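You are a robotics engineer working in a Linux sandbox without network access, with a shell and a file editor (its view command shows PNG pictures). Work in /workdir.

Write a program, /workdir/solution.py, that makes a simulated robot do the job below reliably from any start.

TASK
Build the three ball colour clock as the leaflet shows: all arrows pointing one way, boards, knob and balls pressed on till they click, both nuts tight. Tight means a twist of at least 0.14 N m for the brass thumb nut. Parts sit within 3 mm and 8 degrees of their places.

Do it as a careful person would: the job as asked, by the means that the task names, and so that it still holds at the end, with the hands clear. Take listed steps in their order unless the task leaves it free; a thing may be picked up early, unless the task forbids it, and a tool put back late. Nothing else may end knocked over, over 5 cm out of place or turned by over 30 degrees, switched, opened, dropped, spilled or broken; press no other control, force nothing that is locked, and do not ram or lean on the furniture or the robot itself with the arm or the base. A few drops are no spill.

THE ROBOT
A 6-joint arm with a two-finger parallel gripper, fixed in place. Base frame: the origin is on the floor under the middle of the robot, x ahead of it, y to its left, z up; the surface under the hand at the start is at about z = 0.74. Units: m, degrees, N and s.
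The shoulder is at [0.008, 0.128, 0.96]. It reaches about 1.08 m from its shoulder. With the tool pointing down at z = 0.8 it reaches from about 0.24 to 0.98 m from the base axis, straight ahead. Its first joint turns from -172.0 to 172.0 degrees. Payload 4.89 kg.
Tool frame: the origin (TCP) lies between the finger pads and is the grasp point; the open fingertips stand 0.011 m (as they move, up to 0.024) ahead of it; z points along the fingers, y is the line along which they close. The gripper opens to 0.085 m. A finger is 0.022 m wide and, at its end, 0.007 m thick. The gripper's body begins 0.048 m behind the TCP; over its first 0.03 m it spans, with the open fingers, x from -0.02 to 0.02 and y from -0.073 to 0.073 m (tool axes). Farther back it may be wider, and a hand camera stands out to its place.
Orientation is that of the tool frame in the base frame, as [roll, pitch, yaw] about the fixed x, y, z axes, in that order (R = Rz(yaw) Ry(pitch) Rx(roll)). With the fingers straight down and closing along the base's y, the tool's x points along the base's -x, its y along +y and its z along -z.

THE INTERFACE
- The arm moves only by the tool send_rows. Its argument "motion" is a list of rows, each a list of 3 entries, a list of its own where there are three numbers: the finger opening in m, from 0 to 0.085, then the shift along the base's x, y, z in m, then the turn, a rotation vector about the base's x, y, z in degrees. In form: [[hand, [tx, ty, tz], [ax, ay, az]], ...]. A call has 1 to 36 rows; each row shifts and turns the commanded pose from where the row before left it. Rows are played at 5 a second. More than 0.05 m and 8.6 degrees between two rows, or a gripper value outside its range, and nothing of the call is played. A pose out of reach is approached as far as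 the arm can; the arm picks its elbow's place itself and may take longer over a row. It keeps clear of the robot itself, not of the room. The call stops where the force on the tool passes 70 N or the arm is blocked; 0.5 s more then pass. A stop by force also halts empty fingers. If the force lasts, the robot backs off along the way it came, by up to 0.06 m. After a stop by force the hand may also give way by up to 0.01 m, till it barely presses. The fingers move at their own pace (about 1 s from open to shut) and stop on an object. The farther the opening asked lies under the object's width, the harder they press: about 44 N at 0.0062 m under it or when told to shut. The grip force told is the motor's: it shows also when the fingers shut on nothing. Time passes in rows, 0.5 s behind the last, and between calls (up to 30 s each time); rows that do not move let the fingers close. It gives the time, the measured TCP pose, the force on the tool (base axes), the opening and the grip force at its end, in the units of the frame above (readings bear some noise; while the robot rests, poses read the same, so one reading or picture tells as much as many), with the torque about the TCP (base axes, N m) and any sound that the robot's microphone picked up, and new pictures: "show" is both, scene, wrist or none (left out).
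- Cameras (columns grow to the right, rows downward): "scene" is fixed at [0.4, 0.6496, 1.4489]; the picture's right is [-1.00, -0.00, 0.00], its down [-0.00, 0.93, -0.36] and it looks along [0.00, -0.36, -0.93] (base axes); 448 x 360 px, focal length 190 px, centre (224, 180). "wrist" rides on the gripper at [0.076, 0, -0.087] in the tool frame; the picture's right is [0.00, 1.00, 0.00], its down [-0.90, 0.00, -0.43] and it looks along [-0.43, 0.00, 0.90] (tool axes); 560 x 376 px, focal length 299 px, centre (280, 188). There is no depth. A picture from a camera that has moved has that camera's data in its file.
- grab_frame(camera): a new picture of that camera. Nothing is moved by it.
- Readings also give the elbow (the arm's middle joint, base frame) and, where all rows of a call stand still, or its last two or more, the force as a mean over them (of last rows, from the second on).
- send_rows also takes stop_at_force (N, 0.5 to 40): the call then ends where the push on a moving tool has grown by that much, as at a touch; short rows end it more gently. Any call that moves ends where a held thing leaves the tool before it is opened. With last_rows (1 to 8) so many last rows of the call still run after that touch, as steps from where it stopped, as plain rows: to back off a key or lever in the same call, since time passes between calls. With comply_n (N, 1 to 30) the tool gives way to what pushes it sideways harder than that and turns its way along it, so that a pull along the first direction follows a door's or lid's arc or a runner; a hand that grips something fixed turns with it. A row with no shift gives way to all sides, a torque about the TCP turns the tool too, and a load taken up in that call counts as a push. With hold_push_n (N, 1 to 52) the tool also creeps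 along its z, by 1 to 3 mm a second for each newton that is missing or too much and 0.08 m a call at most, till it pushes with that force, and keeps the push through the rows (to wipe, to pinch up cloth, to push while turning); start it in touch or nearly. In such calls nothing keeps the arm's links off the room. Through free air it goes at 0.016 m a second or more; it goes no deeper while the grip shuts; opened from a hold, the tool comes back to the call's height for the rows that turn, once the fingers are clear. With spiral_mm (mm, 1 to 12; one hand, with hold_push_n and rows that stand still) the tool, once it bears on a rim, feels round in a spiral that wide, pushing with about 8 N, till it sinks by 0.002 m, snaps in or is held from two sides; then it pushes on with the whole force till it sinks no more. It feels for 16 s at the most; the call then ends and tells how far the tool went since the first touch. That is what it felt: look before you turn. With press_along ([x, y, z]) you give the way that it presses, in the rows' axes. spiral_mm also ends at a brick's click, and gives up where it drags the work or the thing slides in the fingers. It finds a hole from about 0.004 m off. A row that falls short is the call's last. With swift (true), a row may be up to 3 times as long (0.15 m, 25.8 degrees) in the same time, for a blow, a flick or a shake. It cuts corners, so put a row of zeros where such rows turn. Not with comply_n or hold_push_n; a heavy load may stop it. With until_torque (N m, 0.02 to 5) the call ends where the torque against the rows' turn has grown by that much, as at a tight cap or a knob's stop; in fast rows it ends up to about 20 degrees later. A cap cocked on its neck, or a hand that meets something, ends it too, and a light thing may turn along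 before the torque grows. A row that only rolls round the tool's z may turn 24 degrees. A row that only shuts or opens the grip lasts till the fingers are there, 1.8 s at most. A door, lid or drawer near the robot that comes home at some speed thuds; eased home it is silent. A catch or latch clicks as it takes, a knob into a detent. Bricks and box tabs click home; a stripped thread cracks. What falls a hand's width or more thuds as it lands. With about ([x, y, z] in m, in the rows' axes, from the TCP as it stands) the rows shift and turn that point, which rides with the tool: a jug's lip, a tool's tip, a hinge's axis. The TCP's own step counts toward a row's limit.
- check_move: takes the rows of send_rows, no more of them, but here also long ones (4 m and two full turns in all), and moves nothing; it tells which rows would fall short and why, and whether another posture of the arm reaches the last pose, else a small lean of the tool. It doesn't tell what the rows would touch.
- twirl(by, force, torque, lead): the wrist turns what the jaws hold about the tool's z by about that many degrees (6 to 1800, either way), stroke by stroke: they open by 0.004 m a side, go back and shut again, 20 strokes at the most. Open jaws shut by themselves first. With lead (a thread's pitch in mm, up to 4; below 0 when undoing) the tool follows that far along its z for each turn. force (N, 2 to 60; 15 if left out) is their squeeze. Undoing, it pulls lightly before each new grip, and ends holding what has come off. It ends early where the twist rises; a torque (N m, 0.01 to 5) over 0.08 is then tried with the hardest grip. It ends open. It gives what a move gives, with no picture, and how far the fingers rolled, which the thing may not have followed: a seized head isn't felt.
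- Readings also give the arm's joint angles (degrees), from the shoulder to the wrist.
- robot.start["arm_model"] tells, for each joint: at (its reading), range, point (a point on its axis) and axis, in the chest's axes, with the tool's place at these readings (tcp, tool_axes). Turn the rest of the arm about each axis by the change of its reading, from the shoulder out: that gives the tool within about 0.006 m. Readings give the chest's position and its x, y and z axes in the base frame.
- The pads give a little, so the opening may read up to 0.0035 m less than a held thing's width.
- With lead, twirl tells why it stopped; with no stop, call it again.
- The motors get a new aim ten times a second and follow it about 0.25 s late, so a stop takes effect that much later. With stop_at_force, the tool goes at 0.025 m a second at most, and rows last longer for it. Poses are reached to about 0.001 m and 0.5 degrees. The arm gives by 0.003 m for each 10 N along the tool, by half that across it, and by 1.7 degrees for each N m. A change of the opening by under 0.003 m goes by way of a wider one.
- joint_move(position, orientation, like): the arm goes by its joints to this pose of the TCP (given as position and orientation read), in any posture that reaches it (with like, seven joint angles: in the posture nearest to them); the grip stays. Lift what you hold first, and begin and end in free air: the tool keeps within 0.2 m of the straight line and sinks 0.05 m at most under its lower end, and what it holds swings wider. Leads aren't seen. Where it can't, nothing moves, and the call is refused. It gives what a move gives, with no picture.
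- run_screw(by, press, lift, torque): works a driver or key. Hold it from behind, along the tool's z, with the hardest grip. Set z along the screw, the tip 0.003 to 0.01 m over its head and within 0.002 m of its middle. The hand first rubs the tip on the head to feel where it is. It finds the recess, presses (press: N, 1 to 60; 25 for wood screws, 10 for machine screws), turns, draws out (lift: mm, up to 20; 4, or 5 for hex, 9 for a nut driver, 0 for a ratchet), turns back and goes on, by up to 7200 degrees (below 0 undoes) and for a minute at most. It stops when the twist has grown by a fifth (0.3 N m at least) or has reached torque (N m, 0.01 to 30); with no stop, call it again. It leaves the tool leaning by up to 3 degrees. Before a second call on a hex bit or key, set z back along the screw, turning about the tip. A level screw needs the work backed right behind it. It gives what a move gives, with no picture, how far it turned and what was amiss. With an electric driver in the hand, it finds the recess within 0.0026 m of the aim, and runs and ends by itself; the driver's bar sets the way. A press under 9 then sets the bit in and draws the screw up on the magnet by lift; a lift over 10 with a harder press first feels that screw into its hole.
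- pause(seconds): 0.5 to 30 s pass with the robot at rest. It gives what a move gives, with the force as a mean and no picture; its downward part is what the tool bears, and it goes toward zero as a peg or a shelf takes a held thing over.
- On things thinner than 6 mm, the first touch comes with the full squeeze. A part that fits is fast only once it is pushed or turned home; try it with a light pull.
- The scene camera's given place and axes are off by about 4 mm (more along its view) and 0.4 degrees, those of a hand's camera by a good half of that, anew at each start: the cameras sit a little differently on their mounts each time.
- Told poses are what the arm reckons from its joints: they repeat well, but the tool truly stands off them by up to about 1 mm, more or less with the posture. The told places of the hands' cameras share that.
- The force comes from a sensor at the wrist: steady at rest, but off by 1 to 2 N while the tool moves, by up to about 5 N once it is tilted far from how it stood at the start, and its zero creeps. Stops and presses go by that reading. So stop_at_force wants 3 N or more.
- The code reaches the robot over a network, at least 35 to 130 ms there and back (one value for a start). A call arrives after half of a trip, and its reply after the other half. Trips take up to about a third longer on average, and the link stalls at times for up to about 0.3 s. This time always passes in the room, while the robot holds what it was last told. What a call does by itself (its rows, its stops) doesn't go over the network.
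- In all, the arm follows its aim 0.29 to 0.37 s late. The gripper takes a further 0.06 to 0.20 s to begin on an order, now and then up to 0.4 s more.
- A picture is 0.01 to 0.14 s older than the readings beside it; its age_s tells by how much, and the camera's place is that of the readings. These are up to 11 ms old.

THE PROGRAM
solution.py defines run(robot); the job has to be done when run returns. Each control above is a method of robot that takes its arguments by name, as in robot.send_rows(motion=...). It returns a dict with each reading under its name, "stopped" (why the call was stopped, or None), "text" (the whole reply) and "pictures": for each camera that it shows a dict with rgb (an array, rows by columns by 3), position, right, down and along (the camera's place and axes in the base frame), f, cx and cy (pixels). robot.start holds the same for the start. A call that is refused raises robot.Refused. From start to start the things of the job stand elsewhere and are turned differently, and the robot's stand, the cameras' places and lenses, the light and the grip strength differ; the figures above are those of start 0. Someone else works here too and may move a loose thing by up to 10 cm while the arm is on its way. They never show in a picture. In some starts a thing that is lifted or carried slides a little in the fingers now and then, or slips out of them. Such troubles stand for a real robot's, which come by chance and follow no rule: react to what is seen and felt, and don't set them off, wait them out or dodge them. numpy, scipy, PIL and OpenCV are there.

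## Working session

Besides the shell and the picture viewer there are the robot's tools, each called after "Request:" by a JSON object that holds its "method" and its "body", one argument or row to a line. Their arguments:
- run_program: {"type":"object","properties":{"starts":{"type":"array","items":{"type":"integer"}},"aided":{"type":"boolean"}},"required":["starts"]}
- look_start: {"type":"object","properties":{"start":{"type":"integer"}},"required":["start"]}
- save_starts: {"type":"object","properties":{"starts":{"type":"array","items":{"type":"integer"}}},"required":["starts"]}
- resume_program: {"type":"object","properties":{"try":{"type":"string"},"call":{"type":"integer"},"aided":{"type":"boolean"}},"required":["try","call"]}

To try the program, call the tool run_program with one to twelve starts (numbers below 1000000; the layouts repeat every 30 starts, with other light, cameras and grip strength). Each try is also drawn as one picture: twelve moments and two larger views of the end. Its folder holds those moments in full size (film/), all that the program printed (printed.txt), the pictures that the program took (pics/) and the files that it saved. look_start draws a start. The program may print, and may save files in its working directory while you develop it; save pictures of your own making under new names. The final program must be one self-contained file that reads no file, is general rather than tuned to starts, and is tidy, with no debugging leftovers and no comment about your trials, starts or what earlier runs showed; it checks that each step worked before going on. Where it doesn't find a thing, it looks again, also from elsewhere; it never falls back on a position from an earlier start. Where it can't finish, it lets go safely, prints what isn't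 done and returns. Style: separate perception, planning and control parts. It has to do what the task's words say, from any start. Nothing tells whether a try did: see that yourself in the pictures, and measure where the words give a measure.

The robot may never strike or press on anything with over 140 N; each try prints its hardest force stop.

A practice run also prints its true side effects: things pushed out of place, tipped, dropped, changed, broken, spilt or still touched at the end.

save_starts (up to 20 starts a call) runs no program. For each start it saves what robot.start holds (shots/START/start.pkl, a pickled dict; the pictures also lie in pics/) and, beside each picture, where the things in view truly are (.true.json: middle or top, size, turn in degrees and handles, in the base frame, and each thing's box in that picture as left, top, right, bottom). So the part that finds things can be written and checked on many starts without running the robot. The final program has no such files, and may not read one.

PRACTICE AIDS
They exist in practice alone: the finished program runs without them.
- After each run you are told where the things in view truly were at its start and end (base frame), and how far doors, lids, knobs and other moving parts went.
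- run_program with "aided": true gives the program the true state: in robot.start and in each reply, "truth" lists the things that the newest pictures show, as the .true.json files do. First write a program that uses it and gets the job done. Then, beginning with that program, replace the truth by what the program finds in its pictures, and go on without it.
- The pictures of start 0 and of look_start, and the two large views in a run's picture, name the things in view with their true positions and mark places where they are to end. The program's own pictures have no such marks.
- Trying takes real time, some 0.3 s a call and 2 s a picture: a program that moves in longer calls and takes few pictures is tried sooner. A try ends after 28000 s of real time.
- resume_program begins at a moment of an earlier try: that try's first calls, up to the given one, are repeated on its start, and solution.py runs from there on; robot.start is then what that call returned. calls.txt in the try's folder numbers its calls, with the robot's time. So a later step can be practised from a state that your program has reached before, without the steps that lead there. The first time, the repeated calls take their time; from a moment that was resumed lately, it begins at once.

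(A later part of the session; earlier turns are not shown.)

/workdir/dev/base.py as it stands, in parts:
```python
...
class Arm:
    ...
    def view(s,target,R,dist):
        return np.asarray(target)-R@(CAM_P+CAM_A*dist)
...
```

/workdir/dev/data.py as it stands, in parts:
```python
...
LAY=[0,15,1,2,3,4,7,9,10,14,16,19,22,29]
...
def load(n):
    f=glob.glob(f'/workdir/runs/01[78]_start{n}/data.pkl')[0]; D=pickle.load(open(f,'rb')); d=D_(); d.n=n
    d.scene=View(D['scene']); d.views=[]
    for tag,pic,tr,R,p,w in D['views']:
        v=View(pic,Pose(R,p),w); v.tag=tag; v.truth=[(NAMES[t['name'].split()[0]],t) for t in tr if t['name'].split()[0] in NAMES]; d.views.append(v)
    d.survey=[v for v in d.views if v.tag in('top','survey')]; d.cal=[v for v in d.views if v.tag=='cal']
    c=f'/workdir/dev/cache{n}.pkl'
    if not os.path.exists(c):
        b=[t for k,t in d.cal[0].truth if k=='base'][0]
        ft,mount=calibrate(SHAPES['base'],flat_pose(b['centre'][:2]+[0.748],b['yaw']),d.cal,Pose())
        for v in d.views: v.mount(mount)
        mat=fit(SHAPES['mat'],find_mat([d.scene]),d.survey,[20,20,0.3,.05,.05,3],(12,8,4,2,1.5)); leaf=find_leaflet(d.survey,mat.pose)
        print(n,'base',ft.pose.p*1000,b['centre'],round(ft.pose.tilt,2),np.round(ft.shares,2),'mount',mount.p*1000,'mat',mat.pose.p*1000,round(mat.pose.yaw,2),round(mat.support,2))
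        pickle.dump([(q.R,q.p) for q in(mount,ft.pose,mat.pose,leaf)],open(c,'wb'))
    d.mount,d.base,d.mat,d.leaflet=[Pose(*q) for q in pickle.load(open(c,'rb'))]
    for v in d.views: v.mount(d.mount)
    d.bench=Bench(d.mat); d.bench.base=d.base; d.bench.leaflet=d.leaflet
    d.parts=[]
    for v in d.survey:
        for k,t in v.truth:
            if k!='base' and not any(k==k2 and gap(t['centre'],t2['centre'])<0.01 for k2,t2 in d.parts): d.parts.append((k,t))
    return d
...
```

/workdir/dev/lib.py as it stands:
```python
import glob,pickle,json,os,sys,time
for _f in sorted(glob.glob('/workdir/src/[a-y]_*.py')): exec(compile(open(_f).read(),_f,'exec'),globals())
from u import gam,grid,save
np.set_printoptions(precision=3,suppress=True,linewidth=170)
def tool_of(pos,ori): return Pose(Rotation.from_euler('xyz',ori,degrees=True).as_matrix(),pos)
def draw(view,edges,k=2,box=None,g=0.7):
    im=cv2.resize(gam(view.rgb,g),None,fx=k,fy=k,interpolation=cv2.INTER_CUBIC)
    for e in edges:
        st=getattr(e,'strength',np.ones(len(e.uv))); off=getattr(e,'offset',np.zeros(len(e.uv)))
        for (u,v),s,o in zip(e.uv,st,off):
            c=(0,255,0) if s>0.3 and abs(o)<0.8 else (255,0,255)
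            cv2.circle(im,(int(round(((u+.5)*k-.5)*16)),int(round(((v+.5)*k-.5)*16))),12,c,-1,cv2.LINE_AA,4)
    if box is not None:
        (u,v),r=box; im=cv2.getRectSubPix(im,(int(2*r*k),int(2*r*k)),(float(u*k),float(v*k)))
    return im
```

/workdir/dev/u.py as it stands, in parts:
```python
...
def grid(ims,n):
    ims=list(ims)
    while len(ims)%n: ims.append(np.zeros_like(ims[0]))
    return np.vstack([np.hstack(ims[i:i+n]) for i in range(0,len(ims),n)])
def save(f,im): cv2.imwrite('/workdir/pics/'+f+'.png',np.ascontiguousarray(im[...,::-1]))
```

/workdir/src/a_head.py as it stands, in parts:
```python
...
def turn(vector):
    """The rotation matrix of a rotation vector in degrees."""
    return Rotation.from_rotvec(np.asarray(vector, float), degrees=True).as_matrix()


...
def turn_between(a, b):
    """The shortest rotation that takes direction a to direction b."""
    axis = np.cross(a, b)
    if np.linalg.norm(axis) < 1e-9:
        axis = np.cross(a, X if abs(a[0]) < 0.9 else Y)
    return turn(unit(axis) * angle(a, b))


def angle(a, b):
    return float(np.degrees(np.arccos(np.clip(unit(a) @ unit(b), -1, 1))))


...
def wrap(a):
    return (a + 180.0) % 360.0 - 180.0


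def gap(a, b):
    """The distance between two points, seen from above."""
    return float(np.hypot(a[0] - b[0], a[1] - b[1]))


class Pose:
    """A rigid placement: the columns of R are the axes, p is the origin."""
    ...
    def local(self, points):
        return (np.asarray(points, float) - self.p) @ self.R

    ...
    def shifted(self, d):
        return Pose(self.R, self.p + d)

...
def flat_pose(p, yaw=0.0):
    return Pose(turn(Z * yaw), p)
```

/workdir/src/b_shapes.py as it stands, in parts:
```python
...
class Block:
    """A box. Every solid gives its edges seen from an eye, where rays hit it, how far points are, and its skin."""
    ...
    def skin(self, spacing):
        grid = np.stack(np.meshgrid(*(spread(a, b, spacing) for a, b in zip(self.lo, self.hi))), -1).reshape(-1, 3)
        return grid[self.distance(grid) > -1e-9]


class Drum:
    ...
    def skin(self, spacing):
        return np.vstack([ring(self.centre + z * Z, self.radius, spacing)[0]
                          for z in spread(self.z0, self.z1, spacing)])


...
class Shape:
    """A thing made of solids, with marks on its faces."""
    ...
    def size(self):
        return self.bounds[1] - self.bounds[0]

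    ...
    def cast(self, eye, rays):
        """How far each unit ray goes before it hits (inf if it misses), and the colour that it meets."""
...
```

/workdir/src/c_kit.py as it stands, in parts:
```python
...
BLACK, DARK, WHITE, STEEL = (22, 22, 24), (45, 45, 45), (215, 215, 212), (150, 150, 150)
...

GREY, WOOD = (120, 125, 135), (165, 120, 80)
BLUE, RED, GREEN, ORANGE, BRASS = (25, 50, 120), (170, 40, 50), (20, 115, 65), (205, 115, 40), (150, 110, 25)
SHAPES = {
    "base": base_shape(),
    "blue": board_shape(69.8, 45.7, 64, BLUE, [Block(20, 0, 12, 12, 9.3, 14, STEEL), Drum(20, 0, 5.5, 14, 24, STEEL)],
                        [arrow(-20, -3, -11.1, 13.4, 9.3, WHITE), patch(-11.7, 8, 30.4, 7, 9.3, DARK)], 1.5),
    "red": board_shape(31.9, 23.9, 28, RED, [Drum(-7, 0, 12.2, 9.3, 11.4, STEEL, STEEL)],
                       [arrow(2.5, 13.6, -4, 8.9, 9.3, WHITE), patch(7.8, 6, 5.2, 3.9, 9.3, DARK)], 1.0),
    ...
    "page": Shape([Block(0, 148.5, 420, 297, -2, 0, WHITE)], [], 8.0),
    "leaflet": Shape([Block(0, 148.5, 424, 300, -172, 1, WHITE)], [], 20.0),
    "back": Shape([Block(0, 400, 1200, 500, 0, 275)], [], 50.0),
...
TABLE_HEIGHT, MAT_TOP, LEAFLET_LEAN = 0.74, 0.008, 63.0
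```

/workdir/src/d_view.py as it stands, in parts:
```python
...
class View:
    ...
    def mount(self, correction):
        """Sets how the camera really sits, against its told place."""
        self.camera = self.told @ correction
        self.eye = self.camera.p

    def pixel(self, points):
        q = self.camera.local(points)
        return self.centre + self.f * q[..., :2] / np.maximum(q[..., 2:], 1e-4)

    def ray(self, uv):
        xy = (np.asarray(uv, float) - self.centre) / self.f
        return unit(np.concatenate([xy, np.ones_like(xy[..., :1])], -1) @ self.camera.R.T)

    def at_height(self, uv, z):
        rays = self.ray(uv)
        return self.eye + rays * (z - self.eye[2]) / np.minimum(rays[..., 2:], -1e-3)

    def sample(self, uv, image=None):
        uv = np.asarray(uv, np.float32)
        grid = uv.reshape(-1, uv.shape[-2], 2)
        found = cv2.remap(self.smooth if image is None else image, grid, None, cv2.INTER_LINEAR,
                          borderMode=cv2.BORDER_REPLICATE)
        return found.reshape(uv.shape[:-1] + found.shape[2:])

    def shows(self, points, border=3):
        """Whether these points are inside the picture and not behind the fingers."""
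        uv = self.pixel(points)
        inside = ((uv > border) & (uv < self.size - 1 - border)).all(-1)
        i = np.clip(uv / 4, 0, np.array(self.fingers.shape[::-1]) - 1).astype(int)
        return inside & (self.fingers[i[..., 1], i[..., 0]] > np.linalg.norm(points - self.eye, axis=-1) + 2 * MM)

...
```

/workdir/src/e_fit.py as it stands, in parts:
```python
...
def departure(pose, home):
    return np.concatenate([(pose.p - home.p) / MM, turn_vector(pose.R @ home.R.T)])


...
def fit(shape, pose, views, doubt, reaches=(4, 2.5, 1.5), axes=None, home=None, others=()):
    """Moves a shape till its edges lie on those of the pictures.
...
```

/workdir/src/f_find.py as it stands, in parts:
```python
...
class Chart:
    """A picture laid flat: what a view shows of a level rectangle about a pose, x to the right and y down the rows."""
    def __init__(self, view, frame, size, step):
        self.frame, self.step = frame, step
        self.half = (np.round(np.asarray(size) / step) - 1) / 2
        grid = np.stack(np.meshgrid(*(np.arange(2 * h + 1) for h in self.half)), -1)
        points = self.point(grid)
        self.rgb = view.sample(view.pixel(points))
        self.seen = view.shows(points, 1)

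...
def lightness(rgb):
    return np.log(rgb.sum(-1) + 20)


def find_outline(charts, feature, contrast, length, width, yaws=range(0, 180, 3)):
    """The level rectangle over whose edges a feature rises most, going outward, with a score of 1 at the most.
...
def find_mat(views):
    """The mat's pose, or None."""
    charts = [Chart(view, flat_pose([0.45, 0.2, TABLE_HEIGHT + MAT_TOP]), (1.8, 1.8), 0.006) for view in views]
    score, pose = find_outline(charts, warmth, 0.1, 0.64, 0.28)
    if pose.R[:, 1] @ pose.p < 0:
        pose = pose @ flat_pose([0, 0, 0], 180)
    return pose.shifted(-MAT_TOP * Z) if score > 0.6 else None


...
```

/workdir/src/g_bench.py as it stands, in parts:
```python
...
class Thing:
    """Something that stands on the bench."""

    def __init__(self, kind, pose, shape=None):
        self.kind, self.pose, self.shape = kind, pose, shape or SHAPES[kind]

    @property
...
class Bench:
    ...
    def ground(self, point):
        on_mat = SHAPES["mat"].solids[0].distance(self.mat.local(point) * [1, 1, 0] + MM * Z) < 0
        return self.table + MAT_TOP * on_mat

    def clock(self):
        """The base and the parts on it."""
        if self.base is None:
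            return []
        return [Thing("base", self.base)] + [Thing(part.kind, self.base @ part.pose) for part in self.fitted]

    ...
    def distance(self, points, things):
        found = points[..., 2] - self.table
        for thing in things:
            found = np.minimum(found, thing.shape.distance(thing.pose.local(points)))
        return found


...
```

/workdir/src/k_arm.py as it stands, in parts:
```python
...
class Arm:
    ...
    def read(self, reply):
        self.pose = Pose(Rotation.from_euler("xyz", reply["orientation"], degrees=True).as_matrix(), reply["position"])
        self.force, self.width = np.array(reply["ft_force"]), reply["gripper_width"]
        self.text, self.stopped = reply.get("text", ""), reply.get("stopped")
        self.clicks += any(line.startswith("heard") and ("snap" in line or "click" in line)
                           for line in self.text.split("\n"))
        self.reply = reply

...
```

View /workdir/pics/a.png

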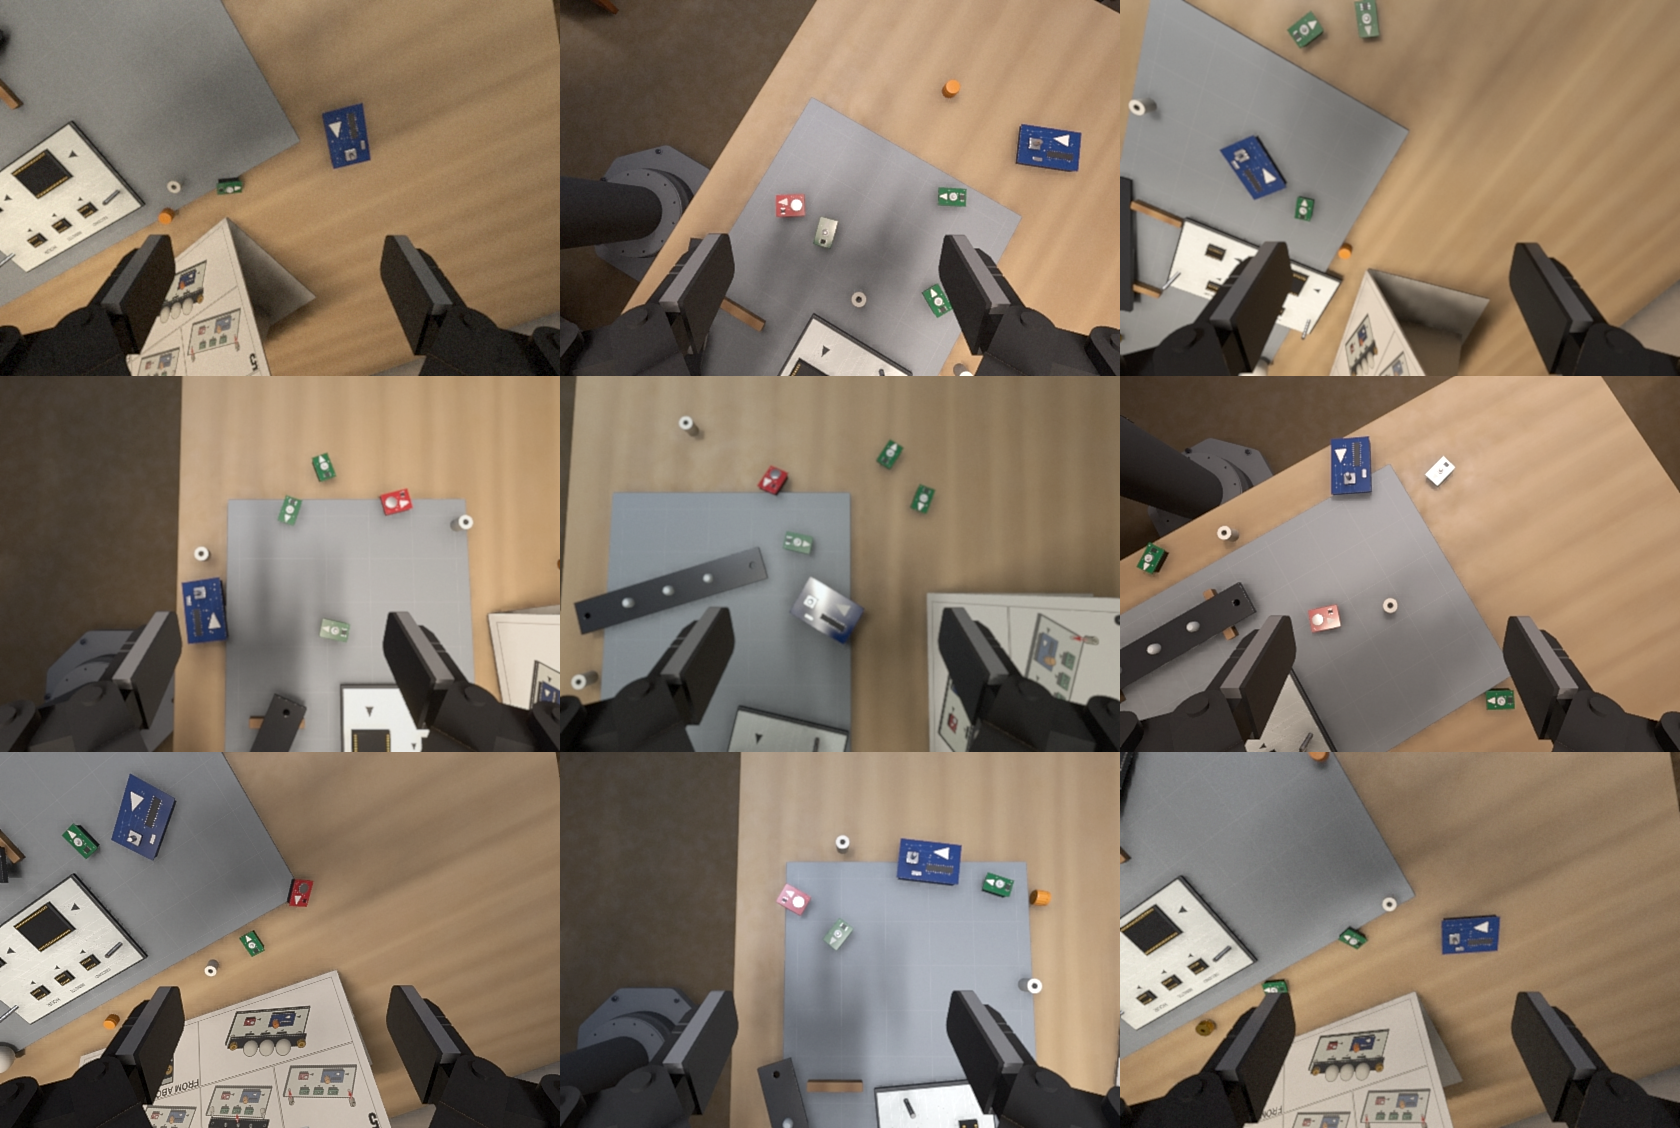

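```bash
cd /workdir && python - <<'E'
s=open('src/c_kit.py').read()
s=s.replace('''"leaflet": Shape([Block(0, 148.5, 424, 300, -172, 1, WHITE)], [], 20.0),''','''"leaflet": Shape([Block(0, 148.5, 424, 300, -12, 1), Block(0, 90, 424, 180, -172, 1)], [], 8.0),''')
s=s.replace("GREY, WOOD = (120, 125, 135), (165, 120, 80)","GREY, WOOD = (130, 132, 138), (175, 138, 100)")
open('src/c_kit.py','w').write(s)
s=open('src/f_find.py').read()
s=s.replace('''    return pose.shifted(-MAT_TOP * Z) if score > 0.6 else None
''','''    found = fit(SHAPES["mat"], pose.shifted(-MAT_TOP * Z), views, [10, 10, 0.1, 0.02, 0.02, 2], (6, 4, 2, 1.5))
    return found.pose if score > 0.6 else None
''')
s+='''def find_base(views, mat):
    """The base's pose, or None: it is a white plate, and its sockets tell which way round it lies."""
    charts = [Chart(view, mat @ flat_pose([0, 0.03, 0.018]), (0.8, 0.56), 0.002) for view in views]
    plate = find_outline(charts, lambda rgb: -lightness(rgb), 0.4, 0.209, 0.116)[1].shifted(-0.01 * Z)
    found = max((fit(SHAPES["base"], plate @ flat_pose([0, 0, 0], yaw), views, [8, 8, 1, 0.5, 0.5, 3], (6, 4, 2, 1.5))
                 for yaw in (0, 180)), key=lambda f: f.support)
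    return found.pose if found.support > 0.35 else None


def silhouette(view, things, floor):
    """The pixels that these things cover."""
    mask = np.zeros(view.rgb.shape[:2], np.uint8)
    for thing in things:
        for solid in thing.shape.solids:
            points = thing.pose(solid.skin(0.012))
            points[:, 2] = np.maximum(points[:, 2], floor)
            points = points[view.camera.local(points)[:, 2] > 0.02]
            if len(points) > 2:
                cv2.fillConvexPoly(mask, cv2.convexHull(np.round(view.pixel(points)).astype(np.int32)), 1)
    return mask > 0


def grown(mask, pixels):
    return cv2.dilate(mask.astype(np.uint8), np.ones((2 * pixels + 1,) * 2, np.uint8)) > 0


def oddness(rgb, behind):
    """Over 1 where a pixel is neither its background nor a shadow on it."""
    change = np.log(rgb + 12) - np.log(behind + 12)
    lighter = change.mean(-1)
    tint = np.linalg.norm(change - lighter[..., None], axis=-1)
    return np.maximum(tint / (0.11 + 0.15 * np.maximum(-lighter, 0)), np.maximum(lighter / 0.2, -lighter / 0.6))


class Backdrop:
    """What a view would show of the bare mat and table, and which of its pixels stand out from that."""

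    def __init__(self, view, bench):
        self.view = view
        uv = np.stack(np.meshgrid(*(np.arange(n) for n in view.size)), -1)
        top, low = (np.abs(bench.mat.local(view.at_height(uv, bench.table + z)) - [0, y, 0])
                    for z, y in ((MAT_TOP, 0), (0, 0.15)))
        mat = (top[..., :2] < [0.32, 0.14]).all(-1)
        table = (low[..., :2] < [0.57, 0.343]).all(-1) & ~mat
        known = [Thing("mat", bench.mat, Shape(SHAPES["mat"].solids[1:]))] + bench.clock()
        known += [] if bench.leaflet is None else [Thing("leaflet", bench.leaflet)]
        fingers = cv2.resize(view.fingers, tuple(view.size), interpolation=cv2.INTER_NEAREST) < 1
        self.bare = (mat | table) & ~grown(silhouette(view, known, bench.table) | fingers, 2)
        slab = silhouette(view, [Thing("mat", bench.mat, Shape(SHAPES["mat"].solids[:1]))], bench.table)
        seam = grown(slab, 3) & grown(~mat, 3)
        layers = [self._smooth(mask & self.bare & ~seam, colour) for mask, colour in ((mat, GREY), (table, WOOD))]
        self.behind = np.where(mat[..., None], *layers)
        self.light = self.behind / np.where(mat[..., None], GREY, WOOD).astype(np.float32)
        odd = oddness(view.smooth, self.behind)
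        odd[seam] = np.min([oddness(view.smooth[seam], (s * layers[0][seam] + (1 - s) * layers[1][seam]) * shade)
                            for s in (0, 0.5, 1) for shade in (1, 0.45)], 0)
        self.odd = cv2.morphologyEx(((odd > 1) & self.bare).astype(np.uint8), cv2.MORPH_OPEN, np.ones((3, 3))) > 0
        self.odd = cv2.morphologyEx(self.odd.astype(np.uint8), cv2.MORPH_CLOSE, np.ones((5, 5))) > 0

    def _smooth(self, mask, nominal):
        """The colour of one surface all over the picture, with the things on it left out."""
        rgb, mask = self.view.smooth[::4, ::4], mask[::4, ::4]
        usual = np.median(rgb[mask], 0) if mask.sum() > 30 else np.array(nominal, np.float32) * rgb.mean() / 130
        colour, limit = np.broadcast_to(usual, rgb.shape), 1.6
        for _ in range(3):
            weight = (mask & ~grown(mask & (oddness(rgb, colour) > limit), 1)).astype(np.float32)[..., None]
            for sigma, trust in ((16, 0.002), (5, 0.05)):
                blurred = cv2.GaussianBlur(np.dstack([rgb * weight, weight]), (0, 0), sigma)
                colour = (blurred[..., :3] + trust * colour) / (blurred[..., 3:] + trust)
            limit = 0.9
        return cv2.resize(colour.astype(np.float32), tuple(self.view.size))

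    def spots(self, things, floor):
        """The patches that stand out and are none of these things: their middles, areas (m2) and pixels."""
        left = self.odd & ~grown(silhouette(self.view, things, floor), 3)
        labels, count = ndimage.label(cv2.morphologyEx(left.astype(np.uint8), cv2.MORPH_OPEN, np.ones((4, 4))))
        found = []
        for i in range(1, count + 1):
            pixels = np.argwhere(labels == i)[:, ::-1]
            middle = self.view.at_height(pixels.mean(0), floor + 0.013)
            depth = self.view.camera.local(middle)[2]
            area = len(pixels) * (depth / self.view.f) ** 2 * depth / np.linalg.norm(middle - self.view.eye)
            if area > 70e-6:
                found.append((middle, area, pixels))
        return sorted(found, key=lambda f: -f[1])


'''
open('src/f_find.py','w').write(s)
s=open('dev/data.py').read()
s=s.replace("mat=fit(SHAPES['mat'],find_mat([d.scene]),d.survey,[20,20,0.3,.05,.05,3],(12,8,4,2,1.5));","mat=fit(SHAPES['mat'],find_mat(d.survey),d.survey,[20,20,0.1,.02,.02,3],(2,1.5));")
open('dev/data.py','w').write(s)
E
cd dev && rm -f cache*.pkl ../pics/a.png && cat > t1.py <<'E'
from data import *
ims=[]
for n in LAY:
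    d=load(n); t0=time.time(); V=[d.survey[0]]; V[0].mount(Pose()); b=find_base(V+[d.scene],d.mat); V[0].mount(d.mount)
    hit={}; false=0; nf=[]
    for v in d.survey:
        B=Backdrop(v,d.bench); S=B.spots([],0.74); f=0
        for m,a,px in S:
            near=[i for i,(k,t) in enumerate(d.parts) if gap(m,t['centre'])<(0.1 if k=='bar' else 0.025)]
            for i in near: hit[i]=hit.get(i,0)+1
            f+=not near
        im=gam(v.rgb,0.8); im[~B.bare]//=2; cv2.drawContours(im,cv2.findContours(B.odd.astype(np.uint8),1,1)[0],-1,(255,0,255),1); ims.append((f,im)); nf.append(f)
    print(n,'base',None if b is None else departure(b,d.base).round(1),len(d.parts),'missed',[k for i,(k,t) in enumerate(d.parts) if i not in hit],'false',nf,round(time.time()-t0,1))
ims.sort(key=lambda x:-x[0]); save('a',grid([i for f,i in ims[:6]],3))
E
python t1.py | grep -v mount
```

```text
0 base [ 3.2 -2.1 -1.6  0.  -0.1  0. ] 14 missed [] false [0, 2, 2, 2, 4, 3] 2.1
15 base [-1.5  1.   3.7 -0.1 -0.1 -0.2] 14 missed [] false [0, 0, 0, 1, 0, 2] 2.1
1 base [ 0.4 -0.6  2.1  0.2  0.1  0. ] 14 missed [] false [1, 0, 0, 1, 1, 2] 2.2
2 base [ 1.2 -0.3  0.4  0.1 -0.3 -0.2] 14 missed [] false [1, 1, 0, 0, 0, 0] 2.1
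3 base [-1.   1.2  5.7 -0.1 -0.6 -0.1] 14 missed ['spacer'] false [0, 1, 0, 0, 0, 2] 2.0
4 base [ 2.5  1.3 -2.  -0.1 -0.5  0.1] 14 missed [] false [0, 0, 0, 1, 0, 1] 2.2
7 base [-1.  -1.   0.6  0.   0.2  0. ] 14 missed [] false [0, 2, 1, 2, 0, 0] 1.9
9 base [ 1.7  0.7  2.   0.1 -0.5 -0. ] 14 missed [] false [0, 0, 0, 2, 1, 0] 2.1
10 base [-1.2  1.9  0.8  0.2  0.7  0.3] 14 missed [] false [1, 1, 1, 0, 0, 2] 1.8
14 base [ 1.3  1.   2.4 -0.4 -0.   0.2] 14 missed [] false [0, 1, 0, 0, 0, 0] 2.1
16 base [-1.4 -0.2  5.7 -0.  -0.6 -0. ] 14 missed [] false [0, 0, 2, 1, 1, 2] 1.9
19 base [-2.3  1.9  1.9  0.1  0.8 -0.1] 14 missed [] false [0, 1, 1, 0, 1, 4] 1.9
22 base [-1.9 -4.  -0.1  0.  -1.4  0.3] 14 missed [] false [0, 0, 1, 1, 2, 3] 2.0
29 base [ 1.3  0.1 -0.8  0.   0.3 -0.1] 14 missed [] false [0, 1, 0, 0, 0, 0] 2.0
```

View /workdir/pics/a.png

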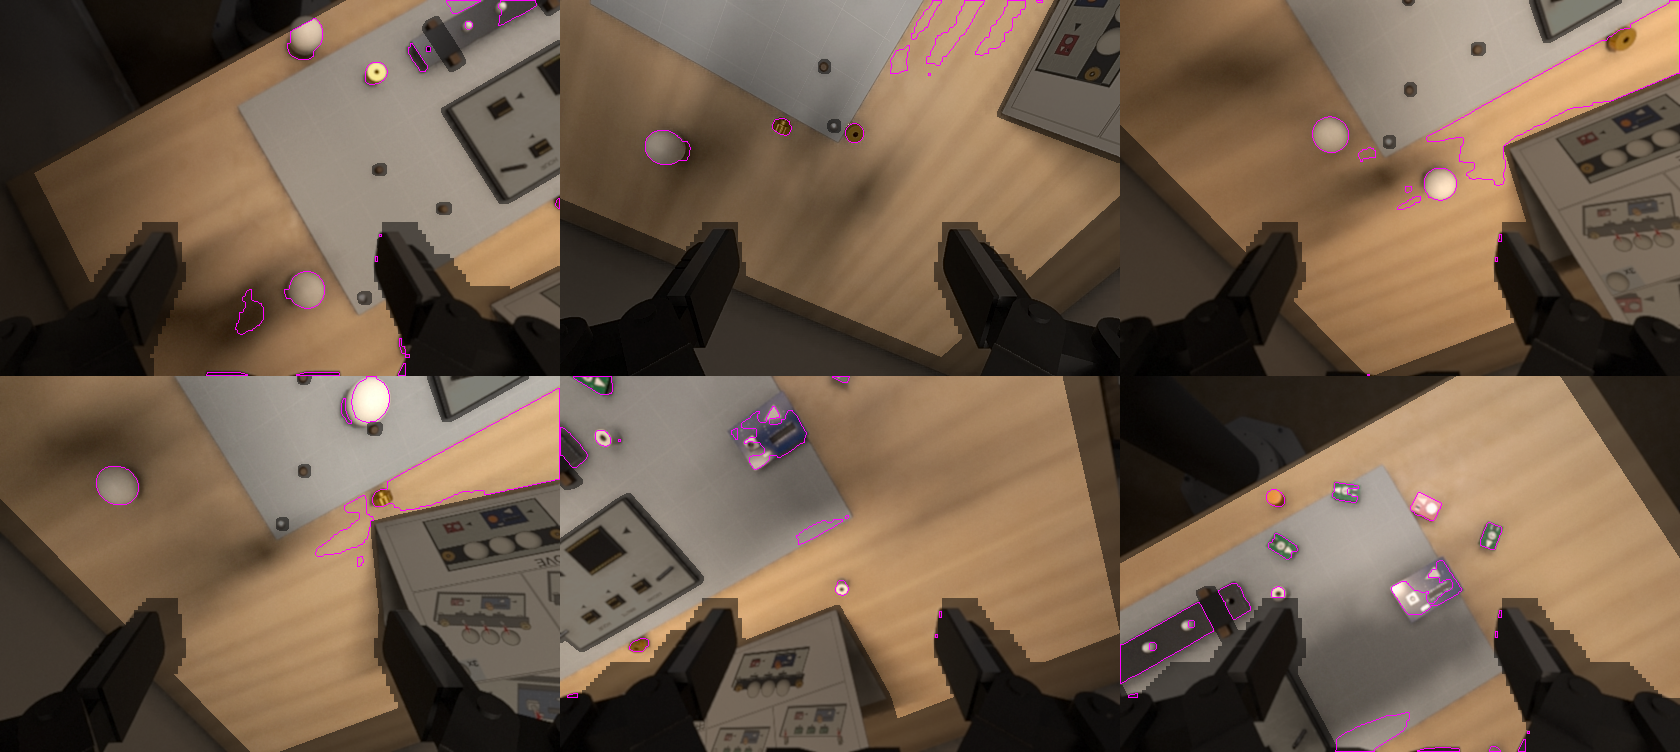

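```bash
cd /workdir && python - <<'E'
s=open('src/f_find.py').read()
s=s.replace('''        colour, limit = np.broadcast_to(usual, rgb.shape), 1.6
        for _ in range(3):
            weight = (mask & ~grown(mask & (oddness(rgb, colour) > limit), 1)).astype(np.float32)[..., None]
            for sigma, trust in ((16, 0.002), (5, 0.05)):
                blurred = cv2.GaussianBlur(np.dstack([rgb * weight, weight]), (0, 0), sigma)
                colour = (blurred[..., :3] + trust * colour) / (blurred[..., 3:] + trust)
            limit = 0.9
''','''        colour = np.broadcast_to(usual, rgb.shape)
        busy = grown(self.sharp, 4)[::4, ::4] | (oddness(rgb, usual * rgb.sum(-1, keepdims=True) / usual.sum()) > 1.5)
        for sigmas in ((14,), (14, 7), (7, 4), (4,)):
            weight = (mask & ~busy).astype(np.float32)[..., None]
            for sigma in sigmas:
                blurred, trust = cv2.GaussianBlur(np.dstack([rgb * weight, weight]), (0, 0), sigma), 0.5 / sigma ** 2
                colour = (blurred[..., :3] + trust * colour) / (blurred[..., 3:] + trust)
            busy = grown(mask & (oddness(rgb, colour) > 0.9), 1)
''')
s=s.replace('''        layers = [''','''        level_ = np.log(cv2.GaussianBlur(view.smooth, (0, 0), 0.8) + 12)
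        self.sharp = np.linalg.norm(np.gradient(level_, axis=(0, 1)), axis=(0, 3)) > 0.07
        layers = ['''.replace('level_','shades'))
s=s.replace("            if area > 70e-6:","            if area > 70e-6 and self.sharp[labels == i].sum() > 1.5 * np.sqrt(len(pixels)):")
s=s.replace("& ~grown(silhouette(view, known, bench.table) | fingers, 2)","& ~grown(silhouette(view, known, bench.table), 2) & ~grown(fingers, 4)")
s+='''BOARDS, ROUND = ("red", "blue", "green"), ("knob", "spacer", "nut")


def lying(kind, R, point, floor):
    """A part turned by R, with its middle over a point and its lowest corner at this height."""
    shape = SHAPES[kind]
    pose = Pose(R, point - R @ shape.middle)
    return pose.shifted((floor - pose(shape.skin)[:, 2].min()) * Z)


def stances(kind, point, bench, upset):
    """The ways in which a part may lie at a point: level or leaning on the mat's edge, and, if upset, any way up."""
    if kind == "ball":
        return [lying(kind, np.eye(3), point, bench.ground(point))]
    yaws = [turn(Z * yaw) for yaw in range(0, 360, 20 if kind in BOARDS else 30)]
    if kind in BOARDS:
        rolls = [np.eye(3)] + [turn(X * roll) for roll in (90, 180, 270) if upset]
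        turns = [yaw @ roll for yaw in yaws for roll in rolls]
    else:
        turns = [np.eye(3)] + [yaw @ turn(90 * X) for yaw in yaws] + [turn(180 * X)] * (kind != "spacer")
    poses = [lying(kind, R, point, bench.ground(point)) for R in turns]
    place = bench.mat.local(point)[:2]
    for axis in np.flatnonzero(np.abs(np.abs(place) - [0.32, 0.14]) < 0.6 * SHAPES[kind].size[0]):
        hinge = np.cross(Z, bench.mat.R[:, axis] * np.sign(place[axis]))
        for lean in (10,) if kind == "blue" else (17, 36):
            poses += [lying(kind, turn(hinge * lean) @ R, point, bench.table)
                      for R in (yaws if kind in BOARDS else [np.eye(3)])]
    return poses


def painted(view, shape, pose):
    """A small picture of a shape: its pixels, which of them it covers, and their colours."""
    corners = view.pixel(pose(shape.skin))
    uv = np.stack(np.meshgrid(*(np.arange(a - 1, b + 2) for a, b in
                                zip(np.floor(corners.min(0)), np.ceil(corners.max(0))))), -1)
    depth, colour = shape.cast(pose.local(view.eye), view.ray(uv.reshape(-1, 2)) @ pose.R)
    return uv, np.isfinite(depth).reshape(uv.shape[:2]), colour.reshape(*uv.shape[:2], 3)


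def match(backdrop, shape, pose, slack):
    """Slides a picture of a shape over the view by up to slack pixels; gives the best score and the pose there."""
    view = backdrop.view
    uv, covered, colour = painted(view, shape, pose)
    around = np.stack(np.meshgrid(*(np.arange(a - slack, b + slack + 1) for a, b in zip(uv[0, 0], uv[-1, -1]))), -1)
    light, behind = view.sample(around, backdrop.light), view.sample(around, backdrop.behind)
    seen = np.dstack([(view.sample(around) - behind) / light / 70, view.sample(around, backdrop.odd.astype(np.float32))])
    drawn = np.dstack([(colour - (behind / light).mean((0, 1))) / 70 * 0.7, np.ones(covered.shape)]) * covered[..., None]
    score = 2 * cv2.matchTemplate(seen.astype(np.float32), drawn.astype(np.float32), cv2.TM_CCORR) - (drawn ** 2).sum()
    shift = np.array(np.unravel_index(score.argmax(), score.shape))[::-1] - slack
    middle = pose(shape.middle)
    return score.max(), pose.shifted(view.at_height(view.pixel(middle) + shift, middle[2]) - middle)


def likeness(backdrop, shape, pose):
    """How well a shape's colours, under any light and glare, and its extent agree with a view, from 0 to 1."""
    view = backdrop.view
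    uv, covered, colour = painted(view, shape, pose)
    covered &= view.sample(uv, backdrop.bare.astype(np.float32)) > 0.5
    if covered.sum() < 20:
        return 0.5
    seen, drawn = (view.sample(uv) / view.sample(uv, backdrop.light))[covered], colour[covered]
    tints = [(c - c.mean(1, keepdims=True)).mean(0) / (c.mean() + 20) for c in (seen, drawn)]
    faded = np.clip(tints[0] @ tints[1] / (tints[1] @ tints[1] + 1e-3), 0.35 if seen.mean() < 130 else 0.0, 1.5)
    miss = np.linalg.norm(tints[0] - faded * tints[1]) / (0.15 + 0.15 * np.linalg.norm(tints[0]))
    return float(np.exp(-0.5 * miss ** 2) * (0.4 + 0.6 * view.sample(uv, backdrop.odd.astype(np.float32))[covered].mean()))


def settle(kind, pose, views, bench, others=()):
    """Fits a loose part to the views, and lays it level where it is nearly so."""
    shape, loose = SHAPES[kind], (1e-3 if kind == "ball" else 8)
    found = fit(shape, pose, views, [6, 6, 2.5, loose, loose, 10], (4, 3, 2, 1.5), others=others)
    axis = found.pose.R[:, np.abs(found.pose.R[2]).argmax()]
    up = Z * np.sign(axis[2])
    middle = found.pose(shape.middle)
    flat = lying(kind, turn_between(axis, up) @ found.pose.R, middle, bench.ground(middle))
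    if angle(axis, up) < 7 and abs(flat(shape.middle)[2] - middle[2]) < 0.003:
        level_fit = fit(shape, flat, views, [3, 3, 0.2, 0.05, 0.05, 5], (2, 1.5), others=others)
        if level_fit.support > found.support - 0.04:
            return level_fit
    return found


def recognise(spot, backdrops, bench, kinds, upset=False):
    """The part that best explains a spot in the first of these views, with its merit from 0 to 1; or None."""
    point, area, pixels = spot
    first, views = backdrops[0], [b.view for b in backdrops]
    best = None
    for kind in kinds:
        shape = SHAPES[kind]
        if shape.size[0] * shape.size[1] > 5 * area:
            continue
        across = np.ptp(pixels, axis=0).max() - 0.6 * shape.size[0] * first.view.f / np.linalg.norm(point - first.view.eye)
        slack = int(np.clip(abs(across) / 2, 5, 40))
        matches = sorted((match(first, shape, pose, slack) for pose in stances(kind, point, bench, upset)),
                         key=lambda m: -m[0])
        for score, pose in matches[:3]:
            if likeness(first, shape, pose) < 0.08:
                continue
            found = settle(kind, pose, views, bench)
            merit = found.support * np.sqrt(np.mean([likeness(b, shape, found.pose) for b in backdrops]))
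            merit *= min(1.0, 3 * shape.size[0] * shape.size[1] / area) ** 0.15 * (found.count > 15)
            if best is None or merit > best.merit:
                best = Thing(kind, found.pose, merit=merit)
    return best


def find_bar(views, bench):
    """The bar, or None: it is a dark strip that may lie level or slope from a rail or the mat's edge."""
    charts = [Chart(view, bench.mat @ flat_pose([0, 0.04, 0.017]), (1.1, 0.56), 0.003) for view in views]
    strip = find_outline(charts, lightness, 0.35, 0.216, 0.038)[1]
    fits = [fit(SHAPES["bar"], (strip @ Pose(turn(slope * Y))).shifted(lift * Z), views, [8, 8, 5, 10, 4, 3],
                (8, 5, 3, 2, 1.5), axes=strip.R) for lift, slope in ((0.001, 0), (-0.012, 0), (-0.004, 5), (-0.004, -5))]
    found = max(fits, key=lambda f: f.support)
    return Thing("bar", found.pose, merit=found.support) if found.support > 0.4 else None


def find_parts(backdrops, bench, kinds, known=(), upset=False):
    """The loose parts in these views, other than those known."""
    found = []
    for backdrop in backdrops:
        tried = []
        while True:
            spots = [s for s in backdrop.spots([*known, *found], bench.table) if all(gap(s[0], p) > 0.006 for p in tried)]
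            if not spots:
                break
            point = spots[0][0]
            tried.append(point)
            others = sorted((b for b in backdrops if b is not backdrop and b.view.shows(point, 12)),
                            key=lambda b: np.linalg.norm(b.view.eye - point))
            thing = recognise(spots[0], [backdrop] + others[:2], bench, kinds, upset)
            if thing and thing.merit > 0.3 and all(t.shape.distance(t.pose.local([thing.middle]))[0] > 0.004
                                                   for t in [*known, *found]):
                found.append(thing)
    return found


'''
open('src/f_find.py','w').write(s)
s=open('src/g_bench.py').read()
s=s.replace('''    def __init__(self, kind, pose, shape=None):
        self.kind, self.pose, self.shape = kind, pose, shape or SHAPES[kind]
''','''    def __init__(self, kind, pose, shape=None, merit=1.0):
        self.kind, self.pose, self.shape, self.merit = kind, pose, shape or SHAPES[kind], merit
''')
open('src/g_bench.py','w').write(s)
E
cd dev && cat > t2.py <<'E'
from data import *
import multiprocessing as mp
cv2.setNumThreads(1)
KINDS=('blue','ball','red','green','nut','knob','spacer')
def err(th,t):
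    k=th.kind; e=gap(th.middle,t['centre'])*1000
    ty=abs(wrap(th.pose.yaw-t['yaw'])) if k in BOARDS else abs(wrap(2*(th.pose.yaw-t['yaw'])))/2 if k=='bar' else 0
    tt=0 if k=='ball' else abs(th.pose.tilt-t['tilt']) if k!='spacer' else abs(abs(90-th.pose.tilt)-abs(90-t['tilt']))
    return e,ty,tt
def one(n):
    d=load(n); t0=time.time(); B=[Backdrop(v,d.bench) for v in d.survey]
    bar=find_bar(d.survey,d.bench); K=[bar] if bar else []; F=K+find_parts(B,d.bench,KINDS,K); out=[]; used=set(); ms=[]
    for k,t in d.parts:
        c=[f for f in F if gap(f.middle,t['centre'])<0.015]
        if not c: out.append(f'MISS {k} {t["tilt"]}'); continue
        f=c[0]; used.add(id(f)); e=err(f,t); ms.append(f.merit)
        if f.kind!=k: out.append(f'WRONG {k}/{t["tilt"]}->{f.kind} {f.merit:.2f}')
        elif e[0]>3.5 or e[1]>8 or e[2]>8: out.append(f'{k}/{t["tilt"]} {np.round(e)} {f.merit:.2f}')
    out+=[f'FALSE {f.kind} {f.merit:.2f} {d.mat.local(f.middle)[:2].round(2)}' for f in F if id(f) not in used]
    return f'{n} t={time.time()-t0:.0f} min={np.sort(ms)[:3].round(2)} {out}'
if __name__=='__main__':
    with mp.Pool(2) as p:
        for r in p.imap(one,[int(a) for a in sys.argv[1:]] or LAY): print(r,flush=True)
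E
export OMP_NUM_THREADS=1 OPENBLAS_NUM_THREADS=1; python t2.py
```

```text
0 t=28 min=[0.42 0.42 0.45] ['red/0 [ 2.  1. 10.] 0.83', 'WRONG green/0->knob 0.42', 'green/0 [2. 1. 9.] 0.67', 'FALSE green 0.53 [-0.38  0.  ]']
15 t=30 min=[0.32 0.41 0.56] ['MISS bar 0', 'blue/0 [6. 0. 0.] 0.41', 'ball/0 [5. 0. 0.] 0.32', 'FALSE bar 0.41 [ 0.13 -0.21]', 'FALSE spacer 0.39 [-0.1  -0.07]', 'FALSE spacer 0.35 [-0.09 -0.07]']
1 t=31 min=[0.47 0.56 0.58] ['MISS bar 0', 'WRONG green/0->nut 0.58', 'FALSE bar 0.43 [ 0.31 -0.22]', 'FALSE spacer 0.34 [ 0.09 -0.06]', 'FALSE spacer 0.38 [ 0.08 -0.05]', 'FALSE spacer 0.52 [-0.34 -0.13]', 'FALSE spacer 0.30 [-0.03 -0.09]']
2 t=27 min=[0.4  0.46 0.54] ['MISS bar 3', 'WRONG green/0->spacer 0.40', 'FALSE spacer 0.47 [-0.06 -0.14]', 'FALSE spacer 0.35 [ 0.08 -0.09]', 'FALSE spacer 0.38 [-0.11 -0.16]']
3 t=18 min=[0.34 0.43 0.53] ['green/0 [ 10. 175.   8.] 0.34', 'WRONG spacer/0->knob 0.53', 'MISS spacer 0']
4 t=19 min=[0.49 0.54 0.59] ['green/0 [2. 2. 8.] 0.59']
7 t=17 min=[0.53 0.59 0.59] ['green/0 [1. 0. 8.] 0.61', 'WRONG spacer/0->knob 0.59']
9 t=31 min=[0.47 0.53 0.64] ['MISS bar 0', 'WRONG green/0->knob 0.47', 'FALSE knob 0.49 [-0.37 -0.1 ]', 'FALSE spacer 0.53 [-0.1  -0.09]']
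10 t=25 min=[0.35 0.63 0.66] ['nut/0 [2. 0. 9.] 0.93', 'ball/0 [6. 0. 0.] 0.35', 'FALSE spacer 0.37 [-0.05 -0.05]', 'FALSE spacer 0.34 [-0.04 -0.05]']
14 t=21 min=[0.35 0.43 0.54] ['WRONG nut/47->knob 0.54', 'WRONG ball/0->knob 0.35', 'knob/89 [ 2.  0. 82.] 0.75', 'FALSE spacer 0.36 [-0.32  0.  ]', 'FALSE ball 0.52 [ 0.36 -0.05]']
16 t=21 min=[0.31 0.36 0.56] ['WRONG red/0->knob 0.56', 'WRONG spacer/0->knob 0.31', 'FALSE knob 0.45 [-0.34 -0.13]']
19 t=27 min=[0.6  0.63 0.66] ['MISS bar 0', 'FALSE knob 0.41 [-0.32  0.09]', 'FALSE blue 0.34 [-0.1  -0.16]']
22 t=20 min=[0.31 0.55 0.55] ['green/0 [ 7. 91.  6.] 0.31', 'WRONG green/0->red 0.55', 'FALSE knob 0.32 [-0.24  0.15]']
29 t=19 min=[0.44 0.5  0.55] ['bar/13 [1. 1. 9.] 0.70', 'WRONG spacer/90->knob 0.55', 'knob/0 [  2.   0. 175.] 0.85', 'ball/127 [4. 0. 0.] 0.44', 'ball/0 [8. 0. 0.] 0.50']
```

```bash
cd /workdir && python - <<'E'
s=open('src/f_find.py').read()
i=s.index('def likeness('); j=s.index('def find_parts(')
s=s[:i]+'''def kinship(seen, drawn):
    """Whether pixels have these colours on the whole, from 0 to 1; glare may have washed them out."""
    tints = [(c - c.mean(1, keepdims=True)).mean(0) / (c.mean() + 20) for c in (seen, drawn)]
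    faded = np.clip(tints[0] @ tints[1] / (tints[1] @ tints[1] + 1e-3), 0.3 if seen.mean() < 130 else 0.0, 1.5)
    miss = np.linalg.norm(tints[0] - faded * tints[1]) / (0.15 + 0.15 * np.linalg.norm(tints[0]))
    return float(np.exp(-0.5 * miss ** 2) * np.clip(0.6 + faded, 0, 1) ** (np.linalg.norm(tints[1]) > 0.2))


def likeness(backdrop, thing):
    """How well a thing's colours and extent agree with a view, from 0 to 1."""
    view = backdrop.view
    uv, covered, colour = painted(view, thing.shape, thing.pose)
    covered &= view.sample(uv, backdrop.bare.astype(np.float32)) > 0.5
    if covered.sum() < 20:
        return 0.5
    filled = view.sample(uv, backdrop.odd.astype(np.float32))[covered].mean()
    return kinship(view.sample(uv, backdrop.evened)[covered], colour[covered]) * (0.4 + 0.6 * filled)


def settle(kind, pose, views, bench, others=()):
    """Fits a loose part to the views, and lays it level unless they show it leaning."""
    shape, loose = SHAPES[kind], (1e-3 if kind == "ball" else 8)
    reaches = (9, 6, 4, 2) if kind in ("ball", "bar", "blue") else (4, 3, 2, 1.5)
    found = fit(shape, pose, views, [6, 6, 2.5, loose, loose, 10], reaches, others=others)
    axis = found.pose.R[:, np.abs(found.pose.R[2]).argmax()]
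    up = Z * np.sign(axis[2])
    middle = found.pose(shape.middle)
    flat = lying(kind, turn_between(axis, up) @ found.pose.R, middle, bench.ground(middle))
    if angle(axis, up) < 16 and abs(flat(shape.middle)[2] - middle[2]) < 0.004:
        level_fit = fit(shape, flat, views, [3, 3, 0.2, 0.05, 0.05, 5], (2.5, 1.5), others=others)
        if level_fit.support > found.support - 0.03:
            return level_fit
    return found


def recognise(spot, backdrops, bench, kinds, upset=False):
    """The part that best explains a spot in the first of these views, with its merit from 0 to 1; or None."""
    point, area, pixels = spot
    first, views = backdrops[0], [b.view for b in backdrops]
    colours = first.evened[pixels[:, 1], pixels[:, 0]]
    best, rank = None, 0.0
    for kind in kinds:
        shape = SHAPES[kind]
        sample = painted(first.view, shape, lying(kind, np.eye(3), point, bench.table))
        if sample[1].sum() > 4 * len(pixels) or sample[1].sum() > len(pixels) / 2 and \\
                kinship(colours, sample[2][sample[1]]) < 0.03:
            continue
        slack = int(np.clip(abs(np.ptp(pixels, axis=0).max() - 0.7 * max(sample[1].shape)) / 2, 5, 40))
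        matches = [match(first, shape, pose, slack) for pose in stances(kind, point, bench, upset)]
        for _, pose in sorted(matches, key=lambda m: -m[0])[:4]:
            if likeness(first, Thing(kind, pose)) < 0.08:
                continue
            found = settle(kind, pose, views, bench)
            thing = Thing(kind, found.pose)
            thing.merit = found.support * np.sqrt(np.mean([likeness(b, thing) for b in backdrops])) * (found.count > 15)
            share = grown(silhouette(first.view, [thing], 0), 1)[pixels[:, 1], pixels[:, 0]].mean()
            if thing.merit * share > rank:
                best, rank = thing, thing.merit * share
    return best


def find_bar(backdrops, bench):
    """The bar, or None: it is a dark strip that may lie level or slope from a rail or the mat's edge."""
    views = [b.view for b in backdrops]
    charts = [Chart(view, bench.mat @ flat_pose([0, 0.06, 0.017]), (1.1, 0.52), 0.003) for view in views]
    for chart, backdrop in zip(charts, backdrops):
        chart.seen &= backdrop.view.sample(chart.pixels, backdrop.bare.astype(np.float32)) > 0.5
    strips = [find_outline(some, lightness, 0.35, 0.216, 0.038) for some in [charts] + [[c] for c in charts]]
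    fits = []
    for _, strip in sorted(strips, key=lambda s: -s[0])[:3]:
        for lift, slope in ((0.001, 0), (-0.012, 0), (-0.004, 5), (-0.004, -5)):
            pose = (strip @ Pose(turn(slope * Y))).shifted(lift * Z)
            fits.append(fit(SHAPES["bar"], pose, views, [8, 8, 5, 10, 4, 3], (8, 5, 3, 2, 1.5), axes=strip.R))
    found = max(fits, key=lambda f: f.support * (f.count > 100))
    return Thing("bar", found.pose, merit=found.support) if found.support > 0.45 else None


'''+s[j:]
s=s.replace('''        self.rgb = view.sample(view.pixel(points))
''','''        self.pixels = view.pixel(points)
        self.rgb = view.sample(self.pixels)
''')
s=s.replace('''        odd = oddness(view.smooth, self.behind)
''','''        self.evened = view.smooth / self.light
        odd = oddness(view.smooth, self.behind)
''')
open('src/f_find.py','w').write(s)
E
cd dev; sed -i 's/find_bar(d.survey,d.bench)/find_bar(B,d.bench)/' t2.py; export OMP_NUM_THREADS=1 OPENBLAS_NUM_THREADS=1; python t2.py
```

```text
0 t=39 min=[0.42 0.43 0.45] ['WRONG green/0->knob 0.42', 'FALSE green 0.52 [-0.38  0.  ]']
15 t=28 min=[0.38 0.49 0.56] ['blue/0 [6. 0. 0.] 0.38']
1 t=27 min=[0.47 0.48 0.58] ['WRONG green/0->spacer 0.48']
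2 t=26 min=[0.47 0.5  0.59] []
3 t=30 min=[0.34 0.42 0.54] ['WRONG green/0->spacer 0.34', 'WRONG spacer/0->knob 0.42', 'MISS spacer 0']
4 t=24 min=[0.49 0.5  0.54] ['green/0 [2. 2. 8.] 0.50', 'knob/0 [  1.   0. 177.] 0.77']
7 t=28 min=[0.53 0.58 0.59] ['green/0 [1. 0. 8.] 0.60']
9 t=27 min=[0.37 0.53 0.59] ['WRONG green/0->red 0.37']
10 t=32 min=[0.54 0.62 0.65] ['nut/0 [2. 0. 9.] 0.93', 'FALSE spacer 0.35 [-0.2   0.01]', 'FALSE spacer 0.36 [-0.05 -0.05]']
14 t=28 min=[0.39 0.51 0.51] ['nut/47 [ 2.  0. 51.] 0.51', 'knob/89 [ 2.  0. 82.] 0.75']
16 t=24 min=[0.31 0.44 0.61] ['red/0 [ 7. 97. 28.] 0.44', 'WRONG spacer/0->knob 0.31']
19 t=30 min=[0.6  0.63 0.66] []
22 t=28 min=[0.3  0.46 0.55] ['WRONG green/0->spacer 0.30', 'WRONG green/0->red 0.46', 'FALSE spacer 0.56 [-0.38  0.11]']
29 t=23 min=[0.45 0.48 0.55] ['bar/13 [1. 1. 8.] 0.70', 'WRONG spacer/90->knob 0.48', 'knob/0 [  2.   0. 175.] 0.85']
```

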